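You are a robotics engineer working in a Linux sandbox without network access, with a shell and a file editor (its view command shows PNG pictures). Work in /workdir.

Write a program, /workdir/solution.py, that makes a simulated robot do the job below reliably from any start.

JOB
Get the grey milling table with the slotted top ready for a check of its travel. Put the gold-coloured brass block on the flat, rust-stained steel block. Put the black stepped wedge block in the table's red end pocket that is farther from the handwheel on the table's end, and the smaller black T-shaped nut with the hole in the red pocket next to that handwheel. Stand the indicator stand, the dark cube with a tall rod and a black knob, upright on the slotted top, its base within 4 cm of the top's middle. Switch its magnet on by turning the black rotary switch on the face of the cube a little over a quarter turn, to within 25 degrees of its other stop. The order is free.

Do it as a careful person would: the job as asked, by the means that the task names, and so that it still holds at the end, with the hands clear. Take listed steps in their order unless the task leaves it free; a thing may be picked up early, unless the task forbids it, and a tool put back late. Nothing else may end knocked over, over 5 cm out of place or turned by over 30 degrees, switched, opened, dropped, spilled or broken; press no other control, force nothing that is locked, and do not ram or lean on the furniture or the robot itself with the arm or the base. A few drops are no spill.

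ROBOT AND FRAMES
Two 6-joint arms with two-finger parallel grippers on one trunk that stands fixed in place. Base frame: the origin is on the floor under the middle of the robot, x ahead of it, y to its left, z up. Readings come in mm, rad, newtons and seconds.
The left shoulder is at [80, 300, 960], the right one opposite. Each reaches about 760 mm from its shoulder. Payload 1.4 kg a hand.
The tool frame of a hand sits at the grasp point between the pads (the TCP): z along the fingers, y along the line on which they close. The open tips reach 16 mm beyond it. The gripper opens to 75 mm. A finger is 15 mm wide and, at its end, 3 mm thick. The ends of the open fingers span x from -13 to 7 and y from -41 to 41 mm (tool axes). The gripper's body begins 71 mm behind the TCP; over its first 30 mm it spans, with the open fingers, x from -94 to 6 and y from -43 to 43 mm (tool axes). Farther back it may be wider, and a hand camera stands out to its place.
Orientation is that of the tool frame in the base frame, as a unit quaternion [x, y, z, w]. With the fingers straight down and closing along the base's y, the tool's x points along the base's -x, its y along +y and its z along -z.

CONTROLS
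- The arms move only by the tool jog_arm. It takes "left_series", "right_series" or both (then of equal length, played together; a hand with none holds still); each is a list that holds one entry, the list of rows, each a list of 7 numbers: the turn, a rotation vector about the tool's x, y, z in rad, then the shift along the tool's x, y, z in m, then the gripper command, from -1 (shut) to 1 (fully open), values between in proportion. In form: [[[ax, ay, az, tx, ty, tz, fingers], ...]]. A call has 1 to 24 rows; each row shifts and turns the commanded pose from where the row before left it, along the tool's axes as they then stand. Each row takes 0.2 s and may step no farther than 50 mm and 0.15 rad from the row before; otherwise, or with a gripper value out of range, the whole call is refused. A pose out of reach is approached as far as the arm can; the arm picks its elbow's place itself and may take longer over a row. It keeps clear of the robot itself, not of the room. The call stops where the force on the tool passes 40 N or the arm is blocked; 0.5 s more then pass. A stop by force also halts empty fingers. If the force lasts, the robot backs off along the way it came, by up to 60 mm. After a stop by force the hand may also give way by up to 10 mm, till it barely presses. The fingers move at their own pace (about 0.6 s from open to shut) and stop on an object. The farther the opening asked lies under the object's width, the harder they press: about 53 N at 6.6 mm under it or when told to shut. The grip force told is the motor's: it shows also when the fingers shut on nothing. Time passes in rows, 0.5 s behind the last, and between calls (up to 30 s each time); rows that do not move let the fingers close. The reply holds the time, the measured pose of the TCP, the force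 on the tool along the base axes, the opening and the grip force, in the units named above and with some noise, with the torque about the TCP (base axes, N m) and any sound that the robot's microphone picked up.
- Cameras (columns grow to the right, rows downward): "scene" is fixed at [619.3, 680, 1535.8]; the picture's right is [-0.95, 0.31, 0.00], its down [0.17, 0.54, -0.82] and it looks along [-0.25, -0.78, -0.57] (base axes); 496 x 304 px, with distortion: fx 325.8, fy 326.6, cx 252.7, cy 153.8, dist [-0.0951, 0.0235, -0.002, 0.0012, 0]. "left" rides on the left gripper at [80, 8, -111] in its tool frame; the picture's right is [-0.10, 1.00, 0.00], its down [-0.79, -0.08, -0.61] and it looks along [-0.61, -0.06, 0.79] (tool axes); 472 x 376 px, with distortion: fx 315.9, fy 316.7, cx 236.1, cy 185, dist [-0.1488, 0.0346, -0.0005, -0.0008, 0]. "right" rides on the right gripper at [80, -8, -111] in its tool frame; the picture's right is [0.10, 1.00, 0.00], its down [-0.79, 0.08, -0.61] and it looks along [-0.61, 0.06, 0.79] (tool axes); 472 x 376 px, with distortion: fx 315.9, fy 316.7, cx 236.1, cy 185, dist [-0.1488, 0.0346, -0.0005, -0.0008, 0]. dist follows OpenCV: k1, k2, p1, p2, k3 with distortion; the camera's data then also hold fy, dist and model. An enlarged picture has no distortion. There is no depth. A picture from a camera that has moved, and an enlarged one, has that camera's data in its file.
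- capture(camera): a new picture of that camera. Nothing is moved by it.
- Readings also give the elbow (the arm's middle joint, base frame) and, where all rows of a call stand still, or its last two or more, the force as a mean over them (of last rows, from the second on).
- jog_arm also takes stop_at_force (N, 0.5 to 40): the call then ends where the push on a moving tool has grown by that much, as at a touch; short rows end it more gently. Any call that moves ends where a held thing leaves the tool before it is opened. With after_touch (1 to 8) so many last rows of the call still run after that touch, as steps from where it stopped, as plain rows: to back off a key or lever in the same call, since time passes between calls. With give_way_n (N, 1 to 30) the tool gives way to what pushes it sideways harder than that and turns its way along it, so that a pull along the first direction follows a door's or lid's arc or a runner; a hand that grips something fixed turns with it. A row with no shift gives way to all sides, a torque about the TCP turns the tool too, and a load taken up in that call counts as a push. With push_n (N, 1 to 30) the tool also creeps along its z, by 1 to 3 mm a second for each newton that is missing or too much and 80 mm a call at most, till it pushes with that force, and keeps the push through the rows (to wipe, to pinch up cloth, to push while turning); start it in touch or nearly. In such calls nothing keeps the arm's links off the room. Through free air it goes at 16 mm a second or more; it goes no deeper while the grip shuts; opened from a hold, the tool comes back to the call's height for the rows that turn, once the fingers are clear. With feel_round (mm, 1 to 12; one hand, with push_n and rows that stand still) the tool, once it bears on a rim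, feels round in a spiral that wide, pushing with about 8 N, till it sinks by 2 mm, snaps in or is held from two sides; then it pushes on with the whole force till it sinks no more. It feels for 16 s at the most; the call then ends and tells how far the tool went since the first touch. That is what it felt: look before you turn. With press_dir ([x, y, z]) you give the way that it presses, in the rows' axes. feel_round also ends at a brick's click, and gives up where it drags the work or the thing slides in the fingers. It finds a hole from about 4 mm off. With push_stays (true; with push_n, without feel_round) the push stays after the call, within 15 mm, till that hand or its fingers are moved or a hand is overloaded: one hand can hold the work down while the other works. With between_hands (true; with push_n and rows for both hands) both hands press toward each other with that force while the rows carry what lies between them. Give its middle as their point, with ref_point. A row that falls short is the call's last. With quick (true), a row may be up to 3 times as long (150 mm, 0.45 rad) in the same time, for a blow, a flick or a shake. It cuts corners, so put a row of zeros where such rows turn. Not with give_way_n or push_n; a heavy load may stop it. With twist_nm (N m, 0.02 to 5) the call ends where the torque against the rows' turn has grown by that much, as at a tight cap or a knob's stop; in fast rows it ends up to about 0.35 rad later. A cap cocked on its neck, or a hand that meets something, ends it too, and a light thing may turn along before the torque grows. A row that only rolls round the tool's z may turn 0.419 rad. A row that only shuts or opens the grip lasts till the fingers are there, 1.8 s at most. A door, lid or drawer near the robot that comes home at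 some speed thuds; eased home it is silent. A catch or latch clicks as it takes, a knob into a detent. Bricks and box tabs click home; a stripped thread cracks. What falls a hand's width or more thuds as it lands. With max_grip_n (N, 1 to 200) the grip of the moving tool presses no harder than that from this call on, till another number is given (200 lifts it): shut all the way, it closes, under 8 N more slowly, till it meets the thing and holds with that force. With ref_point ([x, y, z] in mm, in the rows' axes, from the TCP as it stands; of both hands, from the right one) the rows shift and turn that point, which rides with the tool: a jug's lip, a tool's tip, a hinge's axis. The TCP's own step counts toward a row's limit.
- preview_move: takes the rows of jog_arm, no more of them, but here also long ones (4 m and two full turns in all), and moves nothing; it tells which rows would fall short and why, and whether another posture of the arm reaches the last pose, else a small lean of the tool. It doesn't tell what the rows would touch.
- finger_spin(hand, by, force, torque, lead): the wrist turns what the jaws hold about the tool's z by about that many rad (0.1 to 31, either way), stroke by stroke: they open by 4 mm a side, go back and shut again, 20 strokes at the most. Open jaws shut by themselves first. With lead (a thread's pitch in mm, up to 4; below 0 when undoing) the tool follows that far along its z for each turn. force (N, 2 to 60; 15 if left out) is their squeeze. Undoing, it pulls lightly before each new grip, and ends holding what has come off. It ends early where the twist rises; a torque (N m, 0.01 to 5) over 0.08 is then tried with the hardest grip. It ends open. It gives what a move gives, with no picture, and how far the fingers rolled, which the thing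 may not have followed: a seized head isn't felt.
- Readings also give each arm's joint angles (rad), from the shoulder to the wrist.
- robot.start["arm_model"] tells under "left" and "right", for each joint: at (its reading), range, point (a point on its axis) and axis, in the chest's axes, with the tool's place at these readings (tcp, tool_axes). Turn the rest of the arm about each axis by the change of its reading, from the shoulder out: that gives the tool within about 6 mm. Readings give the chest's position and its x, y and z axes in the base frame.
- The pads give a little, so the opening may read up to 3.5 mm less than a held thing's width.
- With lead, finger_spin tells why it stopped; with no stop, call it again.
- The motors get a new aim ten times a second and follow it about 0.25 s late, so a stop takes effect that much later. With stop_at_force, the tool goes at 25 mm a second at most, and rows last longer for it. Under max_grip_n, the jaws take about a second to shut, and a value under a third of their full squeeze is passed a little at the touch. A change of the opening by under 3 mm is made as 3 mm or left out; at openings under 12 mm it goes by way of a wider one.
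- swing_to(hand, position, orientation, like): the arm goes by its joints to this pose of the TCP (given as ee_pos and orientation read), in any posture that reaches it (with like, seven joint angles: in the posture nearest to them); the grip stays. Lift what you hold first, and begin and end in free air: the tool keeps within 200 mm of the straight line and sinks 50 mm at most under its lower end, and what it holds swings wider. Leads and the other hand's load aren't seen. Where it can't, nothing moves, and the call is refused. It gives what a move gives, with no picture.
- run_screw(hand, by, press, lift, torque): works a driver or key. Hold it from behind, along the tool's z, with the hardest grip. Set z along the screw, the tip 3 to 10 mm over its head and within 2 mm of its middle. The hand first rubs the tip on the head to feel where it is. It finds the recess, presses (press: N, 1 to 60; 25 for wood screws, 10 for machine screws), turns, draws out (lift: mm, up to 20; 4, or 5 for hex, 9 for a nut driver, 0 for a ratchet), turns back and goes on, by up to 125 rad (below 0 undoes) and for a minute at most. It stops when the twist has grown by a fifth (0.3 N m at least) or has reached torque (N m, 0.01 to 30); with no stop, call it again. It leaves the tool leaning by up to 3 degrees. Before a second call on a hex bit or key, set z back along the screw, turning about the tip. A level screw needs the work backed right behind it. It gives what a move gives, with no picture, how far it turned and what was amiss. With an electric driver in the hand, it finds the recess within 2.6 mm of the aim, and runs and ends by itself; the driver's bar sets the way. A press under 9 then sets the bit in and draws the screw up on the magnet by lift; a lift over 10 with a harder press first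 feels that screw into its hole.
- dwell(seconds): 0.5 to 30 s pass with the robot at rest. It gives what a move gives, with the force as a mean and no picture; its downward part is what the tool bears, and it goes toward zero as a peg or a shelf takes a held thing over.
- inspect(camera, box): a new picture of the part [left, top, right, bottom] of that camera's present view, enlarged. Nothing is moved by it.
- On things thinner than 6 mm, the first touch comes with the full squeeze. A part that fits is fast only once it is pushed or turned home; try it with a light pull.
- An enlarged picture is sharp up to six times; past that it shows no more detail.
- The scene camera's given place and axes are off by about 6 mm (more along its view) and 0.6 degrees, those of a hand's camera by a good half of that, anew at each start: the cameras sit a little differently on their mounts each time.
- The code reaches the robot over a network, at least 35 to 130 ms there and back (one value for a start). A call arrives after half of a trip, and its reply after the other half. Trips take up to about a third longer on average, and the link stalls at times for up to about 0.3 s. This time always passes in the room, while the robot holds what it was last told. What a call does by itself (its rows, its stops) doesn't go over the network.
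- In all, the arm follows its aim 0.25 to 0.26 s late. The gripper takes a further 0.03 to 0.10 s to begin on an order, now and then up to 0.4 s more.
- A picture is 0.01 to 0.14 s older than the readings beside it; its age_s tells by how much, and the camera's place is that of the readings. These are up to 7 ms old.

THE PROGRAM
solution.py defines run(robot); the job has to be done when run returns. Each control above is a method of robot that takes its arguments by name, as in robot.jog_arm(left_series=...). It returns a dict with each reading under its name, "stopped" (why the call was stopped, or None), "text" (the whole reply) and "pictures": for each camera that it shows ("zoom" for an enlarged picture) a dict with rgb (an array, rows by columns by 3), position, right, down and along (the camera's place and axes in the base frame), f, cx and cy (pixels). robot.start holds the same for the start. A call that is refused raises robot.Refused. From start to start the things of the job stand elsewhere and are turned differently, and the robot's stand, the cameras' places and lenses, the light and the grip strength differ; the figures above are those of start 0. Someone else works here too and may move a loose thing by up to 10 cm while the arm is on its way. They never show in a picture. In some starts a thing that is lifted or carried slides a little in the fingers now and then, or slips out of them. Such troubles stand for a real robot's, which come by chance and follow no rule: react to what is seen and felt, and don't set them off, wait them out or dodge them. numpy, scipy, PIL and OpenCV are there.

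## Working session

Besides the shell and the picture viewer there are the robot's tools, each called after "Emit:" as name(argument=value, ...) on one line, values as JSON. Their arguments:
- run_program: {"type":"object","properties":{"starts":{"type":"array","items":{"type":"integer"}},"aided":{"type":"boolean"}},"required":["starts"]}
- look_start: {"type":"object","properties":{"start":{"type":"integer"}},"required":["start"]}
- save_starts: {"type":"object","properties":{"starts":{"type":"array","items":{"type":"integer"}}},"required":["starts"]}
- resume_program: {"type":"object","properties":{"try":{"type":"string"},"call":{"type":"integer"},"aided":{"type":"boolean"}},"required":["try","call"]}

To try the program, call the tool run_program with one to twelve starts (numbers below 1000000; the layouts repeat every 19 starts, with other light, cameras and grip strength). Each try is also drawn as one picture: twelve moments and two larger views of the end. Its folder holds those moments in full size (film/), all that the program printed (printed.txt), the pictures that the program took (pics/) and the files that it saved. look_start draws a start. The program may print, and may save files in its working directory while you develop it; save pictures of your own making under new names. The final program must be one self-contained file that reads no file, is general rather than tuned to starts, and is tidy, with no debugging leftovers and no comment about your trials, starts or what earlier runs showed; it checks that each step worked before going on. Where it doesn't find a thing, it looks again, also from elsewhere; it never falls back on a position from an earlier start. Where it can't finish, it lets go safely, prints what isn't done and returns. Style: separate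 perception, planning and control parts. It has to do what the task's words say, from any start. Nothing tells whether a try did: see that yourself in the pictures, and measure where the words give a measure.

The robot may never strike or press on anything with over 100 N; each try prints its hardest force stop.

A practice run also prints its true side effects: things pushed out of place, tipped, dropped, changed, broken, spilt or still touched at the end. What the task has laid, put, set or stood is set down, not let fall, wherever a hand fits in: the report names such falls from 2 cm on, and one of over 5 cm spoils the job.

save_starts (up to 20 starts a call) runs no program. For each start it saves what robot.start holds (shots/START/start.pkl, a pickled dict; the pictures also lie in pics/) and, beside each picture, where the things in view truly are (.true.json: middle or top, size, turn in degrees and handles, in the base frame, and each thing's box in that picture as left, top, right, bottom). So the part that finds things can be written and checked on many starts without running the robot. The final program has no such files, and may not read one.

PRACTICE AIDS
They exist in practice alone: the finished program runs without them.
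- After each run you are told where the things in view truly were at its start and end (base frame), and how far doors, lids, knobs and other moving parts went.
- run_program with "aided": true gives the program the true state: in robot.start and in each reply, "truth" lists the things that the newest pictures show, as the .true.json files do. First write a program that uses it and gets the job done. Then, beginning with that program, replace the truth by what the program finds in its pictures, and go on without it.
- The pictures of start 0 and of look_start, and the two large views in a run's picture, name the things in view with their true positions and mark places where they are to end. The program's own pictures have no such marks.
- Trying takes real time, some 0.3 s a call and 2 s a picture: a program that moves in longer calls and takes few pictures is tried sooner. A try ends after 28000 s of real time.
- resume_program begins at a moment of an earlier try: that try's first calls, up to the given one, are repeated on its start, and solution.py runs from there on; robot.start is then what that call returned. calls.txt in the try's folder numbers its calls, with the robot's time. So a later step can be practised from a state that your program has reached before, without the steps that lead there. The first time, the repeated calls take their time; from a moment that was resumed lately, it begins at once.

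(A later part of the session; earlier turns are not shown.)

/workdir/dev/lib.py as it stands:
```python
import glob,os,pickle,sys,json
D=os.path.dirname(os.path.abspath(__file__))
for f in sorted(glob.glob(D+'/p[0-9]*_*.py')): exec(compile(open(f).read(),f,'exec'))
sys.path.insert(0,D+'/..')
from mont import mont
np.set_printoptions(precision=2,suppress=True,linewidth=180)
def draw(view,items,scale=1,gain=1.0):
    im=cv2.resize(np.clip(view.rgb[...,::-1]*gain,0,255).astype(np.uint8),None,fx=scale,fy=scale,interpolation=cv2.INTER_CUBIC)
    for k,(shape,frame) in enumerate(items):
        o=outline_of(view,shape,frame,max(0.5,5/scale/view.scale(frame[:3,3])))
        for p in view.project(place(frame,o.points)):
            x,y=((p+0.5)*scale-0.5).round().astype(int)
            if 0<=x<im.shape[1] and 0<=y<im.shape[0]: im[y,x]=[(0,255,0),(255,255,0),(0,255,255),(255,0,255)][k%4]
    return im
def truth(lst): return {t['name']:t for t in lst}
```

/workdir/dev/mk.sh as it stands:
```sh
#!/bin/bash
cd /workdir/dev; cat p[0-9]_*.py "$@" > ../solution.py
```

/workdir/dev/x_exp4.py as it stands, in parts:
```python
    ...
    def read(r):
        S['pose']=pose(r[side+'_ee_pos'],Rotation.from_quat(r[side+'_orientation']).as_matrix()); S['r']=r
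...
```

```bash
cd /workdir/dev; ./mk.sh x_debug.py; cat p0_geom.py p4_fit.py; python3 -c "import ast;ast.parse(open('../solution.py').read())"
```

```text
import copy
from dataclasses import dataclass, field

import cv2
import numpy as np
from scipy.linalg import block_diag
from scipy.sparse import csr_matrix
from scipy.sparse.csgraph import dijkstra
from scipy.spatial import ConvexHull, KDTree
from scipy.spatial.distance import cdist
from scipy.spatial.transform import Rotation

# Lengths are in mm, angles in rad, poses are 4x4 matrices.

X, Y, Z = np.eye(3)
DEG = np.pi / 180


class Failure(Exception):
    """A step did not work."""


# ---------------------------------------------------------------- geometry

def turn(vector):
    return cv2.Rodrigues(np.asarray(vector, float))[0]


def turn_vector(matrix):
    return Rotation.from_matrix(matrix[:3, :3]).as_rotvec()


def pose(position=(0, 0, 0), rotation=None):
    result = np.eye(4)
    result[:3, 3] = position
    if rotation is not None:
        result[:3, :3] = rotation
    return result


def level_pose(x, y, z, yaw=0.0):
    return pose((x, y, z), turn(Z * yaw))


def inverse(frame):
    return pose(-frame[:3, :3].T @ frame[:3, 3], frame[:3, :3].T)


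def place(frame, points):
    return np.asarray(points, float) @ frame[:3, :3].T + frame[:3, 3]


def nudged(frame, delta):
    """The frame shifted by delta[:3] and turned about its origin by delta[3:], in base axes."""
    return pose(frame[:3, 3] + delta[:3], turn(delta[3:]) @ frame[:3, :3])


def shifted(frame, offset):
    """The frame, or each of a stack of frames, moved by the offset in base axes."""
    result = np.array(frame)
    result[..., :3, 3] += offset
    return result


def difference(frame, reference):
    """The delta with which nudged(reference, delta) is the frame."""
    return np.r_[frame[:3, 3] - reference[:3, 3], turn_vector(frame[:3, :3] @ reference[:3, :3].T)]


def yaw_of(frame):
    return np.arctan2(frame[1, 0], frame[0, 0])


def wrap(angle, period=2 * np.pi):
    return (angle + period / 2) % period - period / 2


def unit(vector):
    return vector / np.maximum(np.linalg.norm(vector, axis=-1, keepdims=True), 1e-9)


def grid(*axes):
    return np.stack(np.meshgrid(*axes, indexing="ij"), -1).reshape(-1, len(axes))


def span(reach, step):
    count = int(np.ceil(reach / step - 1e-9))
    return np.arange(-count, count + 1) * step


RIM_COLOUR = np.array([-0.5, 1.5, 0.0], np.float32)


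def edge_strength(kind, slopes, outer):
    """How much the relative colour slopes across an edge look like that kind of edge."""
    if kind == "rim":
        return np.maximum(-slopes @ RIM_COLOUR, 0)
    size = np.sqrt((slopes * slopes).mean(-1))
    if kind == "dark":
        return np.where(outer, np.maximum(np.maximum(slopes[..., 1], slopes[..., 0] - slopes[..., 1]), 0), size)
    return size


@dataclass
class Target:
    """A shape in a view. Both poses are functions of the fitted parameters."""
    view: View
    shape: Shape
    frame: object
    camera: object
    kind: str = "any"
    clear: float = 0.03       # the strength from which an edge counts as seen
    blockers: list = field(default_factory=list)
    background: tuple = None  # pixels and normals of edges that are there without the shape


def match_edges(target, parameters, width):
    """For each visible edge point: the best edge of the picture within width pixels across it."""
    view, frame = target.view, target.frame(parameters)
    view.pose = target.camera(parameters)
    spacing = np.clip(4 / view.scale(frame[:3, 3]), 1.0, 4.0)
    outline = outline_of(view, target.shape, frame, spacing, target.blockers)
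    pixels, normals = view.project(place(frame, outline.points)), outline.normals
    steps = np.arange(-width - 2, width + 3)
    taps = (pixels[:, None, None] + steps[:, None, None] * normals[:, None, None]
            + np.arange(-2, 3)[:, None] * (normals[:, ::-1] * [1, -1])[:, None, None])
    colours = lookup(view.smooth, np.clip(taps, 0, view.size - 1)).mean(2)
    slopes = (colours[:, 2:] - colours[:, :-2]) / 2 / (colours.mean((1, 2))[:, None, None] + 20)
    strength = edge_strength(target.kind, slopes, outline.outer[:, None])
    before, at, after = strength[:, :-2], strength[:, 1:-1], strength[:, 2:]
    steps = steps[2:-2]
    merit = at / (at + target.clear) * np.exp(-0.5 * (steps / width) ** 2) * ((at >= before) & (at > after))
    best = (np.arange(len(merit)), merit.argmax(1))
    before, at, after = before[best], at[best], after[best]
    offset = steps[best[1]] + np.clip(0.5 * (before - after) / np.minimum(before - 2 * at + after, -1e-6), -1, 1)
    weight = at ** 2 / (at ** 2 + target.clear ** 2) * (merit[best] > 0)
    shares = outline.weights
    if target.background is not None:
        known, known_normals = target.background
        alike = (cdist(pixels, known) < 3.5) & (np.abs(normals @ known_normals.T) > 0.94)
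        shares = shares * np.where(alike.any(1), 0.1, 1)
        shares /= max(shares.sum(), 0.5)
    return outline.points, normals, pixels + offset[:, None] * normals, weight * shares


@dataclass
class Fit:
    parameters: np.ndarray
    covariance: np.ndarray
    support: list     # for each target, the share of its visible edges that the picture bears out
    counts: list      # for each target, the number of its visible edge points


EDGE_NOISE = 1.5      # pixels; generous, because neighbouring edge points err alike


def fit_edges(targets, prior, start=None, widths=(6, 4, 3, 2)):
    """Robust least squares on edge distances. The prior has mean zero and that covariance."""
    firmness, probe = np.linalg.inv(prior), np.diag(np.sqrt(np.diag(prior)) * 1e-3)
    parameters = np.zeros(len(prior)) if start is None else np.array(start, float)

    def distances(values):
        return np.concatenate([((t.view.project(place(t.frame(values), points), t.camera(values)) - found)
                                * normals).sum(1) for t, (points, normals, found, _) in zip(targets, matches)])

    for width in widths:
        matches = [match_edges(target, parameters, width) for target in targets]
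        strength = np.concatenate([match[3] * len(match[3]) for match in matches])
        errors = distances(parameters)
        slopes = np.stack([(distances(parameters + step) - errors) / step.sum() for step in probe], 1)
        change = np.zeros(len(prior))
        for tolerance in np.geomspace(width, max(width / 4, 0.6), 6):
            weights = strength / (1 + ((errors + slopes @ change) / tolerance) ** 2) ** 2 / EDGE_NOISE ** 2
            normal = slopes.T @ (slopes * weights[:, None]) + firmness
            change = -np.linalg.solve(normal, slopes.T @ (weights * errors) + firmness @ parameters)
        parameters = parameters + change
    counts = [len(match[3]) for match in matches]
    support = []
    for target, match, errors in zip(targets, matches, np.split(distances(parameters), np.cumsum(counts)[:-1])):
        target.view.pose = target.camera(parameters)
        tolerance = np.clip(0.8 * target.view.scale(target.frame(parameters)[:3, 3]), 1.2, 1.8)
        support.append((match[3] / (1 + (errors / tolerance) ** 4)).sum())
    return Fit(parameters, np.linalg.inv(normal), support, counts)


DIRECTIONS = 16


def edge_maps(view, kind, clear, blur):
    """For inner and silhouette edges and each direction: how edge-like every pixel is, from 0 to 1."""
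    if (kind, clear) not in view.maps:
        image = cv2.GaussianBlur(view.smooth, (0, 0), 0.6)
        level = cv2.GaussianBlur(view.smooth.mean(2), (0, 0), 4)[..., None] + 20
        across, down = (cv2.Sobel(image, -1, *order) / 8 / level for order in ((1, 0), (0, 1)))
        angles = (np.arange(DIRECTIONS) * 2 * np.pi / DIRECTIONS).astype(np.float32)
        slopes = [across * np.cos(angle) + down * np.sin(angle) for angle in angles]
        sideways = np.roll([edge_strength("any", slope, False) for slope in slopes], DIRECTIONS // 4, 0)
        strength = np.array([[edge_strength(kind, slope, outer) for slope in slopes] for outer in (False, True)])
        strength = np.maximum(strength - sideways, 0) ** 2
        view.maps[kind, clear] = np.pad(strength / (strength + np.float32(clear) ** 2), ((0, 0), (0, 0), (1, 1), (1, 1)))
    maps = view.maps[kind, clear]
    blurred = np.array([cv2.GaussianBlur(layer, (0, 0), blur) for layer in maps.reshape(-1, *maps.shape[2:])])
    blurred[:, [0, -1]], blurred[:, :, [0, -1]] = 0, 0
    return blurred


def edge_response(maps, outline, pixels):
    """The mean edge response for each of a stack of placements of the outline's points in the picture."""
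    layers, rows, columns = maps.shape
    angles = np.arctan2(outline.normals[:, 1], outline.normals[:, 0])
    layer = np.round(angles * DIRECTIONS / (2 * np.pi)).astype(int) % DIRECTIONS + DIRECTIONS * outline.outer
    column, row = (np.clip(pixels[..., i] + 1.5, 0, size - 1).astype(np.int32) for i, size in enumerate((columns, rows)))
    return maps.ravel()[(layer * rows + row) * columns + column] @ outline.weights.astype(np.float32)


def search_edges(target, prior, tries=4000):
    """Random search, from coarse to fine, for the parameters that lay the target's edges on the picture's."""
    view, zero, root = target.view, np.zeros(len(prior)), np.linalg.cholesky(prior)
    view.pose = target.camera(zero)
    frame = target.frame(zero)
    spacing = np.clip(7 / view.scale(frame[:3, 3]), 1.5, 10.0)
    outline = outline_of(view, target.shape, frame, spacing, target.blockers)
    if not len(outline.points):
        return zero
    pixels = np.array([view.project(place(target.frame(values), outline.points), target.camera(values))
                       for values in (zero, *root.T / 100)])
    slopes = (pixels[1:] - pixels[0]) * 100
    across = (slopes * outline.normals).sum(-1)
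    firmness = across @ across.T / len(outline.points)
    random, best, spread = np.random.default_rng(0), zero[None], 1.3 * np.eye(len(prior))
    for blur in [blur for blur in (6.0, 3.0) if np.trace(firmness) > (2 * blur) ** 2] + [1.5, 1.5]:
        samples = best[random.integers(len(best), size=tries)] + random.normal(size=(tries, len(prior))) @ spread.T
        response = edge_response(edge_maps(view, target.kind, target.clear, blur), outline,
                                 pixels[0] + np.tensordot(samples, slopes, 1))
        best = samples[np.argsort(0.004 * (samples ** 2).sum(1) - response / (response.max() + 1e-9))[:40]]
        spread = np.linalg.cholesky(np.linalg.inv(4 * np.eye(len(prior)) + len(prior) * firmness / blur ** 2))
    return root @ best[0]


def locate(targets, prior):
    """Fits the targets from where the first is expected and from where a search finds it; the better fit."""
    fits = [fit_edges(targets, prior, start) for start in (None, search_edges(targets[0], prior))]
    return max(fits, key=lambda fit: fit.support[0])


def spreads(*values):
    """The covariance of independent parameters with these standard deviations."""
    return np.diag(np.square(np.hstack(values)))
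```

Emit:
run_program(starts=[4,6], aided=true)

```text
start 4: the program ran to its end; ended at 295 s after 113 calls; force stops 0; side effects: none; picture: runs/016_start4/film.png
truly, at the start (base frame, mm): brass block middle [430.0, -104.0, 990.0], turned 86.0 degrees; steel block middle [351.0, 53.0, 890.0], turned -6.0 degrees; step block middle [506.0, -203.0, 992.0], turned 120.0 degrees; left red pocket top [479.0, -31.0, 961.0], turned -90.0 degrees; T-slot nut middle [546.0, -299.0, 984.0], turned 143.0 degrees; right red pocket top [478.0, -419.0, 961.0], turned -90.0 degrees; magnetic indicator stand middle [453.0, 121.0, 992.0], turned -102.0 degrees; slotted table top top [478.0, -228.0, 977.0], turned -90.0 degrees; magnet switch middle [418.0, 128.0, 906.0], turned to 0.0 degrees (shut 0.0, open 100.0); stand clamp middle [453.0, 121.0, 1012.0], slid to -0.0 (shut -10.0, open 75.0); right wing screw middle [377.0, -266.0, 946.0], turned to -0.0 degrees (shut 0.0, open 180.0); stand arm middle [467.0, 122.0, 985.0], turned to -0.0 degrees (shut 0.0, open 360.0); end handwheel middle [478.0, -503.0, 954.0], turned to 0.6 degrees (shut 0.0, open 360.0); clamp knob middle [449.0, 92.0, 1012.0], turned to 180.0 degrees (shut 0.0, open 180.0); front handwheel middle [311.0, -214.0, 911.0], turned to -2.1 degrees (shut 0.0, open 360.0); end handwheel grip middle [496.0, -547.0, 927.0], turned to 0.1 degrees (shut 0.0, open 360.0)
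truly, at the end (base frame, mm): brass block middle [351.0, 53.0, 912.0], turned 83.0 degrees; steel block middle [351.0, 53.0, 890.0], turned -6.0 degrees; step block middle [478.0, -30.0, 976.0], turned 171.0 degrees; left red pocket top [479.0, -31.0, 961.0], turned -90.0 degrees; T-slot nut middle [480.0, -421.0, 968.0], turned 180.0 degrees; right red pocket top [478.0, -419.0, 961.0], turned -90.0 degrees; magnetic indicator stand middle [487.0, -236.0, 1090.0], turned -101.0 degrees; slotted table top top [478.0, -228.0, 977.0], turned -90.0 degrees; magnet switch middle [452.0, -229.0, 1003.0], turned to 99.4 degrees (shut 0.0, open 100.0); end handwheel middle [478.0, -503.0, 954.0], turned to 0.6 degrees (shut 0.0, open 360.0); front handwheel middle [311.0, -214.0, 911.0], turned to -2.2 degrees (shut 0.0, open 360.0); end handwheel grip middle [496.0, -547.0, 927.0], turned to 0.1 degrees (shut 0.0, open 360.0); front handwheel grip middle [268.0, -184.0, 898.0], turned to -0.1 degrees (shut 0.0, open 360.0); clamp knob middle [484.0, -265.0, 1109.0], turned to 180.0 degrees (shut 0.0, open 180.0); left wing screw middle [377.0, -176.0, 946.0], turned to 0.0 degrees (shut 0.0, open 180.0); slotted table middle [478.0, -237.0, 960.0], slid to -0.0 (shut -95.0, open 115.0)
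truly, parts that move: magnet switch turns from 0 (shut) to 100 (open) degrees: 0 at the start, 0 to 99.4 on the way, 99.4 at the end; stand clamp slides from -10 (shut) to 75 (open) mm: -0 at the start, -0.3 to -0 on the way, -0.3 at the end; right wing screw turns from 0 (shut) to 180 (open) degrees: -0 at the start, -0 to -0 on the way, 0 at the end; stand arm turns from 0 (shut) to 360 (open) degrees: -0 at the start, -0 to -0 on the way, -0 at the end; end handwheel turns from 0 (shut) to 360 (open) degrees: 0.6 at the start, 0.6 to 0.6 on the way, 0.6 at the end; clamp knob turns from 0 (shut) to 180 (open) degrees: 180 at the start, 180 to 180 on the way, 180 at the end; front handwheel turns from 0 (shut) to 360 (open) degrees: -2.1 at the start, -2.2 to -2.1 on the way, -2.2 at the end; end handwheel grip turns from 0 (shut) to 360 (open) degrees: 0.1 at the start, 0.1 to 0.1 on the way, 0.1 at the end

start 6: the program ran to its end; ended at 302 s after 122 calls; force stops 0; side effects: none; picture: runs/016_start6/film.png
truly, at the start (base frame, mm): brass block middle [470.0, 15.0, 990.0], turned -75.0 degrees; steel block middle [452.0, 308.0, 890.0], turned 118.0 degrees; step block middle [504.0, -39.0, 992.0], turned -49.0 degrees; left red pocket top [529.0, 119.0, 961.0], turned -90.0 degrees; T-slot nut middle [563.0, -184.0, 984.0], turned -88.0 degrees; right red pocket top [529.0, -269.0, 961.0], turned -90.0 degrees; magnetic indicator stand middle [541.0, 196.0, 992.0], turned -61.0 degrees; slotted table top top [529.0, -78.0, 977.0], turned -90.0 degrees; right wing screw middle [428.0, -116.0, 946.0], turned to 0.0 degrees (shut 0.0, open 180.0); end handwheel middle [528.0, -353.0, 954.0], turned to 0.5 degrees (shut 0.0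, open 360.0); front handwheel middle [361.0, -64.0, 911.0], turned to -2.8 degrees (shut 0.0, open 360.0); front handwheel grip middle [318.0, -34.0, 898.0], turned to -0.9 degrees (shut 0.0, open 360.0); stand arm middle [551.0, 206.0, 985.0], turned to -0.0 degrees (shut 0.0, open 360.0); stand clamp middle [541.0, 196.0, 1012.0], slid to -0.0 (shut -10.0, open 75.0); cross slide table middle [507.0, -70.0, 905.0], turned -90.0 degrees; clamp knob middle [557.0, 172.0, 1012.0], turned to 180.0 degrees (shut 0.0, open 180.0)
truly, at the end (base frame, mm): brass block middle [451.0, 310.0, 912.0], turned -137.0 degrees; steel block middle [452.0, 308.0, 890.0], turned 118.0 degrees; step block middle [529.0, 120.0, 976.0], turned 0.0 degrees; left red pocket top [529.0, 119.0, 961.0], turned -90.0 degrees; T-slot nut middle [481.0, -270.0, 968.0], turned -20.0 degrees; right red pocket top [529.0, -269.0, 961.0], turned -90.0 degrees; magnetic indicator stand middle [531.0, -79.0, 1090.0], turned -111.0 degrees; slotted table top top [529.0, -78.0, 977.0], turned -90.0 degrees; magnet switch middle [498.0, -65.0, 1003.0], turned to 100.0 degrees (shut 0.0, open 100.0); end handwheel middle [528.0, -353.0, 954.0], turned to 0.6 degrees (shut 0.0, open 360.0); end handwheel grip middle [546.0, -397.0, 927.0], turned to 0.3 degrees (shut 0.0, open 360.0); right wing screw middle [428.0, -116.0, 946.0], turned to 0.0 degrees (shut 0.0, open 180.0)
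truly, parts that move: right wing screw turns from 0 (shut) to 180 (open) degrees: 0 at the start, 0 to 0 on the way, 0 at the end; end handwheel turns from 0 (shut) to 360 (open) degrees: 0.5 at the start, 0.5 to 0.6 on the way, 0.6 at the end; front handwheel turns from 0 (shut) to 360 (open) degrees: -2.8 at the start, -2.9 to -2.8 on the way, -2.9 at the end; front handwheel grip turns from 0 (shut) to 360 (open) degrees: -0.9 at the start, -0.9 to -0.9 on the way, -0.9 at the end; stand arm turns from 0 (shut) to 360 (open) degrees: -0 at the start, -0 to -0 on the way, 0 at the end; stand clamp slides from -10 (shut) to 75 (open) mm: -0 at the start, -0.2 to -0 on the way, -0.2 at the end; clamp knob turns from 0 (shut) to 180 (open) degrees: 180 at the start, 180 to 180 on the way, 180 at the end; slotted table slides from -95 (shut) to 115 (open) mm: -0 at the start, -0 to -0 on the way, -0 at the end
```

```bash
cd /workdir/dev; grep -n "plan indicator" ../runs/016_start4/log.txt | head; sed -n '/plan indicator/,$p' ../runs/016_start4/log.txt | cut -c1-190; cat ../runs/016_start4/printed.txt
```

```text
103:[81 383s] plan indicator stand right cost 4.6 width 12 low 2.5 skew 0 tilt 75 head 12 to [ 0. -4.  0.] -100 goal
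[81 383s] plan indicator stand right cost 4.6 width 12 low 2.5 skew 0 tilt 75 head 12 to [ 0. -4.  0.] -100 goal
[81 383s] == take
[82 392s]     r 17 at [ 437.1   89.3 1083.7] miss [-0.9 -1.2 -1.2] [-0.2  0.3  0.1] trim [0. 0. 0. 0. 0. 0.] open 39.6
[83 394s]   camera NO 0.00 0 [0. 0. 0.] [0. 0. 0.] sd [1.9 1.7 1.7] [0.4 0.4 0.3]
[83 394s]   thing indicator stand 0.88 (0.88) 102 cam [-0.  -0.  -0.4] [-0.  0. -0.] moved [-0.  0.  0.] [0.  0.  0.3] err [ 0.1 -0.1  0.8] 0 tilt 0
[84 397s]     r 5 at [ 454.6  116.1 1068.6] miss [ 0.2 -0.7  0. ] [-0.1  0.1 -0.1] trim [0. 0. 0. 0. 0. 0.] open 39.6
[85 398s]   camera NO 0.00 0 [0. 0. 0.] [0. 0. 0.] sd [1.4 1.3 1.2] [0.3 0.3 0.3]
[85 399s]   thing indicator stand 0.87 (0.87) 117 cam [ 1.1 -0.6 -1. ] [-0.  0.  0.] moved [-0.8  0.5  0.3] [ 0.   0.  -0.3] err [-0.6  0.4  1.1] 0 tilt 0
[86 401s]     r 3 at [ 453.6  117.3 1061.9] miss [ 0.   0.1 -1. ] [ 0.   0.1 -0.1] trim [0. 0. 0. 0. 0. 0.] open 39.6
[87 402s]     r 1 at [ 453.6  117.4 1062. ] miss [ 0.   0.2 -0.9] [-0.   0.2 -0.3] trim [0. 0. 0. 0. 0. 0.] open 11.2
[87 402s] == heave
[88 449s]     r 18 at [ 485.  -236.6 1159.1] miss [ 5.3 -3.6  0.4] [-0.5 -1.1 -0.8] trim [0. 0. 0. 0. 0. 0.] open 11.2
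[88 449s] == release
[89 451s]     r 1 at [ 484.4 -235.8 1159.3] miss [ 4.7 -2.8  0.6] [-0.4 -1.1 -0.7] trim [0. 0. 0. 0. 0. 0.] open 40.3
[90 453s]     r 8 at [ 474.6 -265.7 1179.2] miss [ 1.8 -1.  -1.7] [ 0.   0.3 -0.1] trim [0. 0. 0. 0. 0. 0.] open 40.3
[91 454s]   camera NO 0.00 0 [0. 0. 0.] [0. 0. 0.] sd [1.7 1.6 1.6] [0.3 0.4 0.3]
[91 455s]   thing indicator stand 0.91 (0.91) 100 cam [ 0.4  0.3 -0. ] [0.1 0.2 0. ] moved [-0.2 -0.1  0. ] [ 0.   0.  -0.2] err [-0.8  1.7 -0.2] 0 tilt 0
[91 455s] == turn_switch
[92 461s]     r 20 at [ 412.  -207.7 1012.5] miss [ 0.9  0.5 -1.3] [0.2 0.2 0.2] trim [0. 0. 0. 0. 0. 0.] open 50.2
[93 463s]   camera OK 0.81 251 [-0.1 -0.   1.2] [-0.3 -0.1  0.1] sd [1.6 1.8 1.7] [0.3 0.4 0.3]
[93 466s]   thing indicator stand 0.75 (0.75) 235 cam [ 0.6  1.8 -0.4] [ 0.  -0.1  0.1] moved [-0.4 -0.8 -0.3] [0.  0.  0.5] err [-1.2  0.8 -0.5] 1 tilt 0
[93 466s]   switch -0 [0.1 0.3 0.1] 0.69 truth 0.0
[94 471s]     r 4 at [ 423.4 -219.5 1007.5] miss [-0.1 -0.6 -0.3] [ 0.   0.2 -0.2] trim [0. 0. 0. 0. 0. 0.] open 50.2
[95 474s]   camera OK 0.77 255 [-0.2 -0.1 -0.4] [-0.1  0.   0. ] sd [1.1 1.4 1.1] [0.2 0.2 0.3]
[95 478s]   thing indicator stand 0.76 (0.76) 210 cam [ 0.1  1.5 -0.1] [ 0. -0.  0.] moved [-0.2 -1.3 -0.3] [ 0.   0.  -0.1] err [-1.2 -0.2 -0.7] 0 tilt 0
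[95 478s]   switch 1 [0.1 0.3 0.4] 0.67 truth 0.0
[96 486s]     r 7 at [ 436.7 -229.9 1003.8] miss [-0.4 -0.   2. ] [ 0.1 -0.1  0.1] trim [0. 0. 0. 0. 0. 0.] open 30.1
[97 488s]     r 1 at [ 437.9 -230.   998.8] miss [ 0.8 -0.1 -3. ] [-0. -0. -0.] trim [-0.   0.1  0.1 -0.2  0.   0. ] open 30.1
[98 489s]     r 1 at [ 437.5 -229.  1000.6] miss [ 0.4  0.8 -1.2] [0.1 0.4 0.1] trim [ 0.   0.  -0.1  0.1  0.   0.1] open 30.1
[99 491s]     r 1 at [ 437.6 -230.1 1001.6] miss [ 0.5 -0.2 -0.3] [-0.   0.2 -0.1] trim [ 0.   0.  -0.1  0.1  0.   0.1] open 9.5
[100 496s]     r 6 at [ 437.6 -230.4 1001.5] miss [ 0.5  0.  -0.7] [-0.1  0.   0.1] trim [ 0.   0.  -0.1  0.1  0.   0.1] open 9.5
[101 501s]     r 6 at [ 437.4 -229.5 1001.7] miss [ 0.4  1.5 -0.6] [-0.3  0.   0.2] trim [ 0.   0.  -0.1  0.1  0.   0.1] open 9.5
[102 506s]     r 6 at [ 437.4 -230.  1002. ] miss [ 0.6  1.7 -0.1] [ 0.2 -0.1  0.3] trim [ 0.   0.  -0.1  0.1  0.   0.1] open 9.5
[103 511s] SOUND ['heard: click']
[103 511s]     r 6 at [ 436.8 -230.2 1001.7] miss [ 0.1  2.  -0. ] [0.  0.1 0.5] trim [ 0.   0.  -0.1  0.1  0.   0.1] open 9.5
[104 513s]     r 1 at [ 436.6 -230.1 1001.2] miss [-0.1  2.1 -0.5] [0.1 0.1 0.4] trim [ 0.   0.  -0.1  0.1  0.   0.1] open 30.4
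[105 517s]     r 5 at [ 409.  -238.4 1013.2] miss [-0.5  1.1  1.3] [ 0.2 -0.1  0.1] trim [ 0.   0.  -0.1  0.1  0.   0.1] open 30.4
[106 519s]     r 1 at [ 407.9 -238.4 1011.2] miss [-1.7  1.1 -0.8] [0.2 0.1 0.1] trim [ 0.   0.  -0.1  0.1  0.   0.1] open 50.4
[107 521s]   camera OK 0.63 254 [-0.1  0.1 -1.1] [ 0.2 -0.1 -0. ] sd [1.6 1.6 1.8] [0.3 0.3 0.3]
[107 525s]   thing indicator stand 0.89 (0.89) 152 cam [ 0. -0. -0.] [-0. -0. -0.] moved [-0.2  0.1 -0.3] [0.  0.  0.8] err [-0.3  0.2 -0.6] 1 tilt 0
[107 525s]   switch 98 [0.  0.5 0.7] 0.62 truth 99.3
[108 549s]     r 24 at [ 190.2 -484.8 1047. ] miss [ 1.2 -0.3 -2. ] [0.3 0.3 0.1] trim [ 0.   0.  -0.   0.1  0.   0. ] open 75.0
[109 552s]   examine indicator stand 0.81 [ 9.2 -9.7  0.3] err [0.7 1.3 0. ] 1 tilt 0
[110 555s]   examine steel block 0.85 [-128.2  276.7  -97.5] err [-0.7 -1.3 -0.5] -0 tilt 0
[111 557s]   examine brass block 0.85 [-126.8  278.1  -77.4] err [0.7 0.1 0.1] 0 tilt 0
[112 560s]   examine wedge block 0.80 [ -0.1 195.1 -15.4] err [0.4 0.1 0.6] -0 tilt 0
[113 563s]   examine T-nut 0.87 [   1.8 -195.6  -15.6] err [0.3 0.4 0.4] -3 tilt 0
[113 563s] survey [('indic', (9, -10, 0, -100)), ('steel', (-128, 277, -98, -6)), ('brass', (-127, 278, -77, 83)), ('wedge', (0, 195, -15, 171)), ('T-nut', (2, -196, -16, 177))]
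[113 563s] end
```

View /workdir/runs/016_start4/film.png

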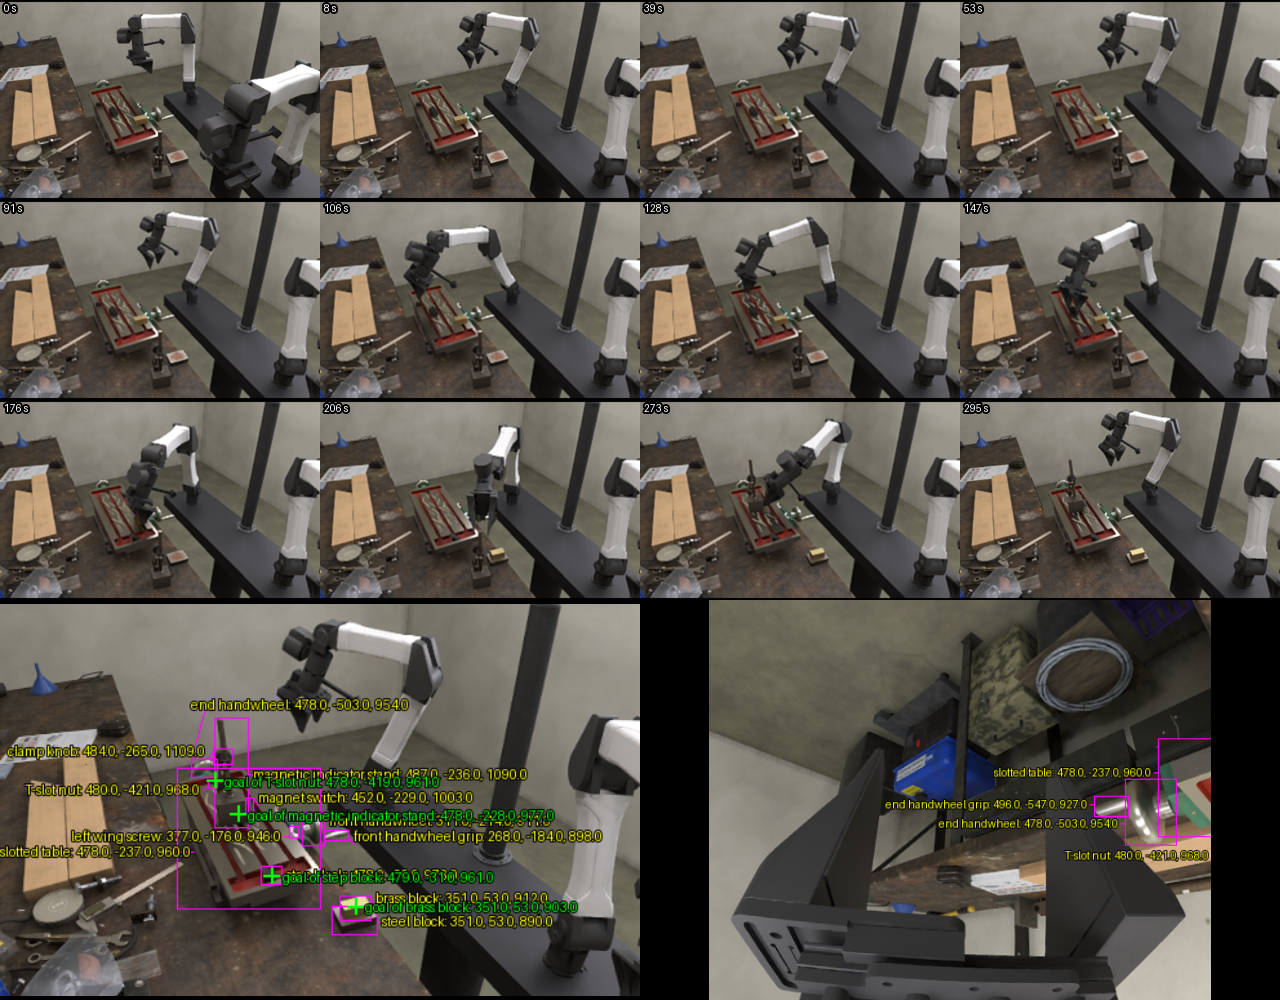

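```bash
cd /workdir/dev; cat ed.py; cat p3_view.py | sed -n 1,60p; cat u6.py
```

```text
def sub(f,a,b):
    s=open(f).read(); assert s.count(a)==1,(f,s.count(a),a); open(f,'w').write(s.replace(a,b))
def between(f,a,b,new):
    s=open(f).read(); i=s.index(a); j=s.index(b,i+1) if b else len(s); open(f,'w').write(s[:i]+new+s[j:])


# ---------------------------------------------------------------- perception: pictures and edges

class View:
    """One picture with its camera. The pose starts as told and is improved by fitting."""

    def __init__(self, picture):
        self.rgb = np.ascontiguousarray(picture["rgb"])
        axes = np.c_[picture["right"], picture["down"], picture["along"]]
        self.told = pose(picture["position"], Rotation.from_matrix(axes).as_matrix())
        self.pose = self.told.copy()
        self.focal = np.array([picture["f"], picture.get("fy", picture["f"])], float)
        self.centre = np.array([picture["cx"], picture["cy"]], float) - 0.5
        self.dist = np.array(picture.get("dist", np.zeros(5)), float)
        self.size = np.array(self.rgb.shape[1::-1])
        self.smooth = cv2.GaussianBlur(self.rgb.astype(np.float32), (0, 0), 0.7)
        self.fixtures = []     # shapes that ride with the camera, each with its pose in the camera's frame
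        self.maps = {}

    def project(self, points, camera=None):
        """Pixels of base-frame points; points far outside the view land far outside the picture."""
        local = place(inverse(self.pose if camera is None else camera), points)
        depth = np.maximum(local[..., 2], 1e-3)
        x, y = local[..., 0] / depth, local[..., 1] / depth
        if self.dist.any():
            k1, k2, p1, p2, k3 = self.dist
            r2 = np.minimum(x * x + y * y, 1.6)
            radial = 1 + r2 * (k1 + r2 * (k2 + r2 * k3))
            x, y = (x * radial + 2 * p1 * x * y + p2 * (r2 + 2 * x * x),
                    y * radial + 2 * p2 * x * y + p1 * (r2 + 2 * y * y))
        return np.stack([x, y], -1) * self.focal + self.centre

    def rays(self, pixels):
        """Base-frame directions through the pixels."""
        flat = (np.reshape(pixels, (-1, 1, 2)) - self.centre) / self.focal
        flat = cv2.undistortPoints(flat, np.eye(3), self.dist)[:, 0]
        return unit(np.c_[flat, np.ones(len(flat))]) @ self.pose[:3, :3].T

    def on_plane(self, pixels, height):
        rays = self.rays(pixels)
        return self.pose[:3, 3] + rays * (height - self.pose[2, 3]) / np.minimum(rays[:, 2:], -1e-3)

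    def contains(self, pixels, border=3):
        return ((pixels >= border) & (pixels < self.size - border)).all(-1)

    def scale(self, point):
        """Pixels a millimetre at that point."""
        return self.focal[0] / np.linalg.norm(point - self.pose[:3, 3])

    def sees(self, points, blockers=(), margin=1.5):
        seen = self.contains(self.project(points))
        for shape, frame in [*[(shape, self.pose @ frame) for shape, frame in self.fixtures], *blockers]:
            back = inverse(frame)
            seen[seen] = ~shape.hides(place(back, self.pose[:3, 3]), place(back, points[seen]), margin)
        return seen


def lookup(image, pixels):
    """The image's interpolated values at the pixels; zero outside."""
from lib import *
import time
NM={'brass block':'brass block','steel block':'steel block','wedge block':'step block','T-nut':'T-slot nut','indicator stand':'magnetic indicator stand'}
def setup(n):
    class R: start=pickle.load(open(f'../shots/{n}/start.pkl','rb'))
    th=truth(json.load(open(f'../shots/{n}/pics/000_scene.true.json'))['things'])
    for k in ('left','right'):
        for a,b in truth(json.load(open(f'../shots/{n}/pics/000_{k}.true.json'))['things']).items(): th.setdefault(a,b)
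    job=Job(R); sc=job.scene; sc.table=pose(np.array(th['slotted table top']['top'])+[0,4,0])
    for t in sc.things:
        tr=th.get(NM[t.name])
        if tr: t.frame=level_pose(*tr['centre'][:2],tr['foot_top_z'][0],tr['yaw']*DEG); t.rest=np.eye(4)
    for h in job.worker.hands: h.posture=h.arm.solve(park_pose(h))[0]; job.worker.calibrated.add(h)
    return job
def dry(job):
    sc=job.scene; out=[]; w=job.worker; st={}
    def take(hand,thing,g): st.update(thing=thing,g=g)
    def set_down(hand,site):
        thing,g=st['thing'],st['g']; p=to_polar(hand.arm,thing.foot@g.tool); loc=place(inverse(sc.table),site.foot[:3,3])
        out.append('%s:%s%.0f/t%.0f%s%s>(%d,%d,%d)'%(thing.name[:3],hand.side[0],g.width,p[4]/DEG,'/s%.0f'%(g.skew/DEG) if g.skew else '','/narrow' if g.opening-g.width<20 else '',*loc[:2].round(),round(yaw_of(site.foot)/DEG)))
        thing.frame=site.foot@thing.rest
    def sw(hand,g): sc.switch_turned=2; out.append('sw:'+hand.side[0])
    w.heave=set_down; w.take,w.set_down,w.lift,w.turn_switch=take,set_down,lambda h:0,sw
    try:
        while job.open_steps() and len(out)<12: job.advance()
    except Failure as f: out.append('FAIL %s %s'%(f,[s.needs[0].name for s in job.open_steps()]))
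    return out
if __name__=='__main__':
  for n in map(int,sys.argv[1:]):
    t=time.time(); print(n,*dry(setup(n)),round(time.time()-t),flush=True)
```

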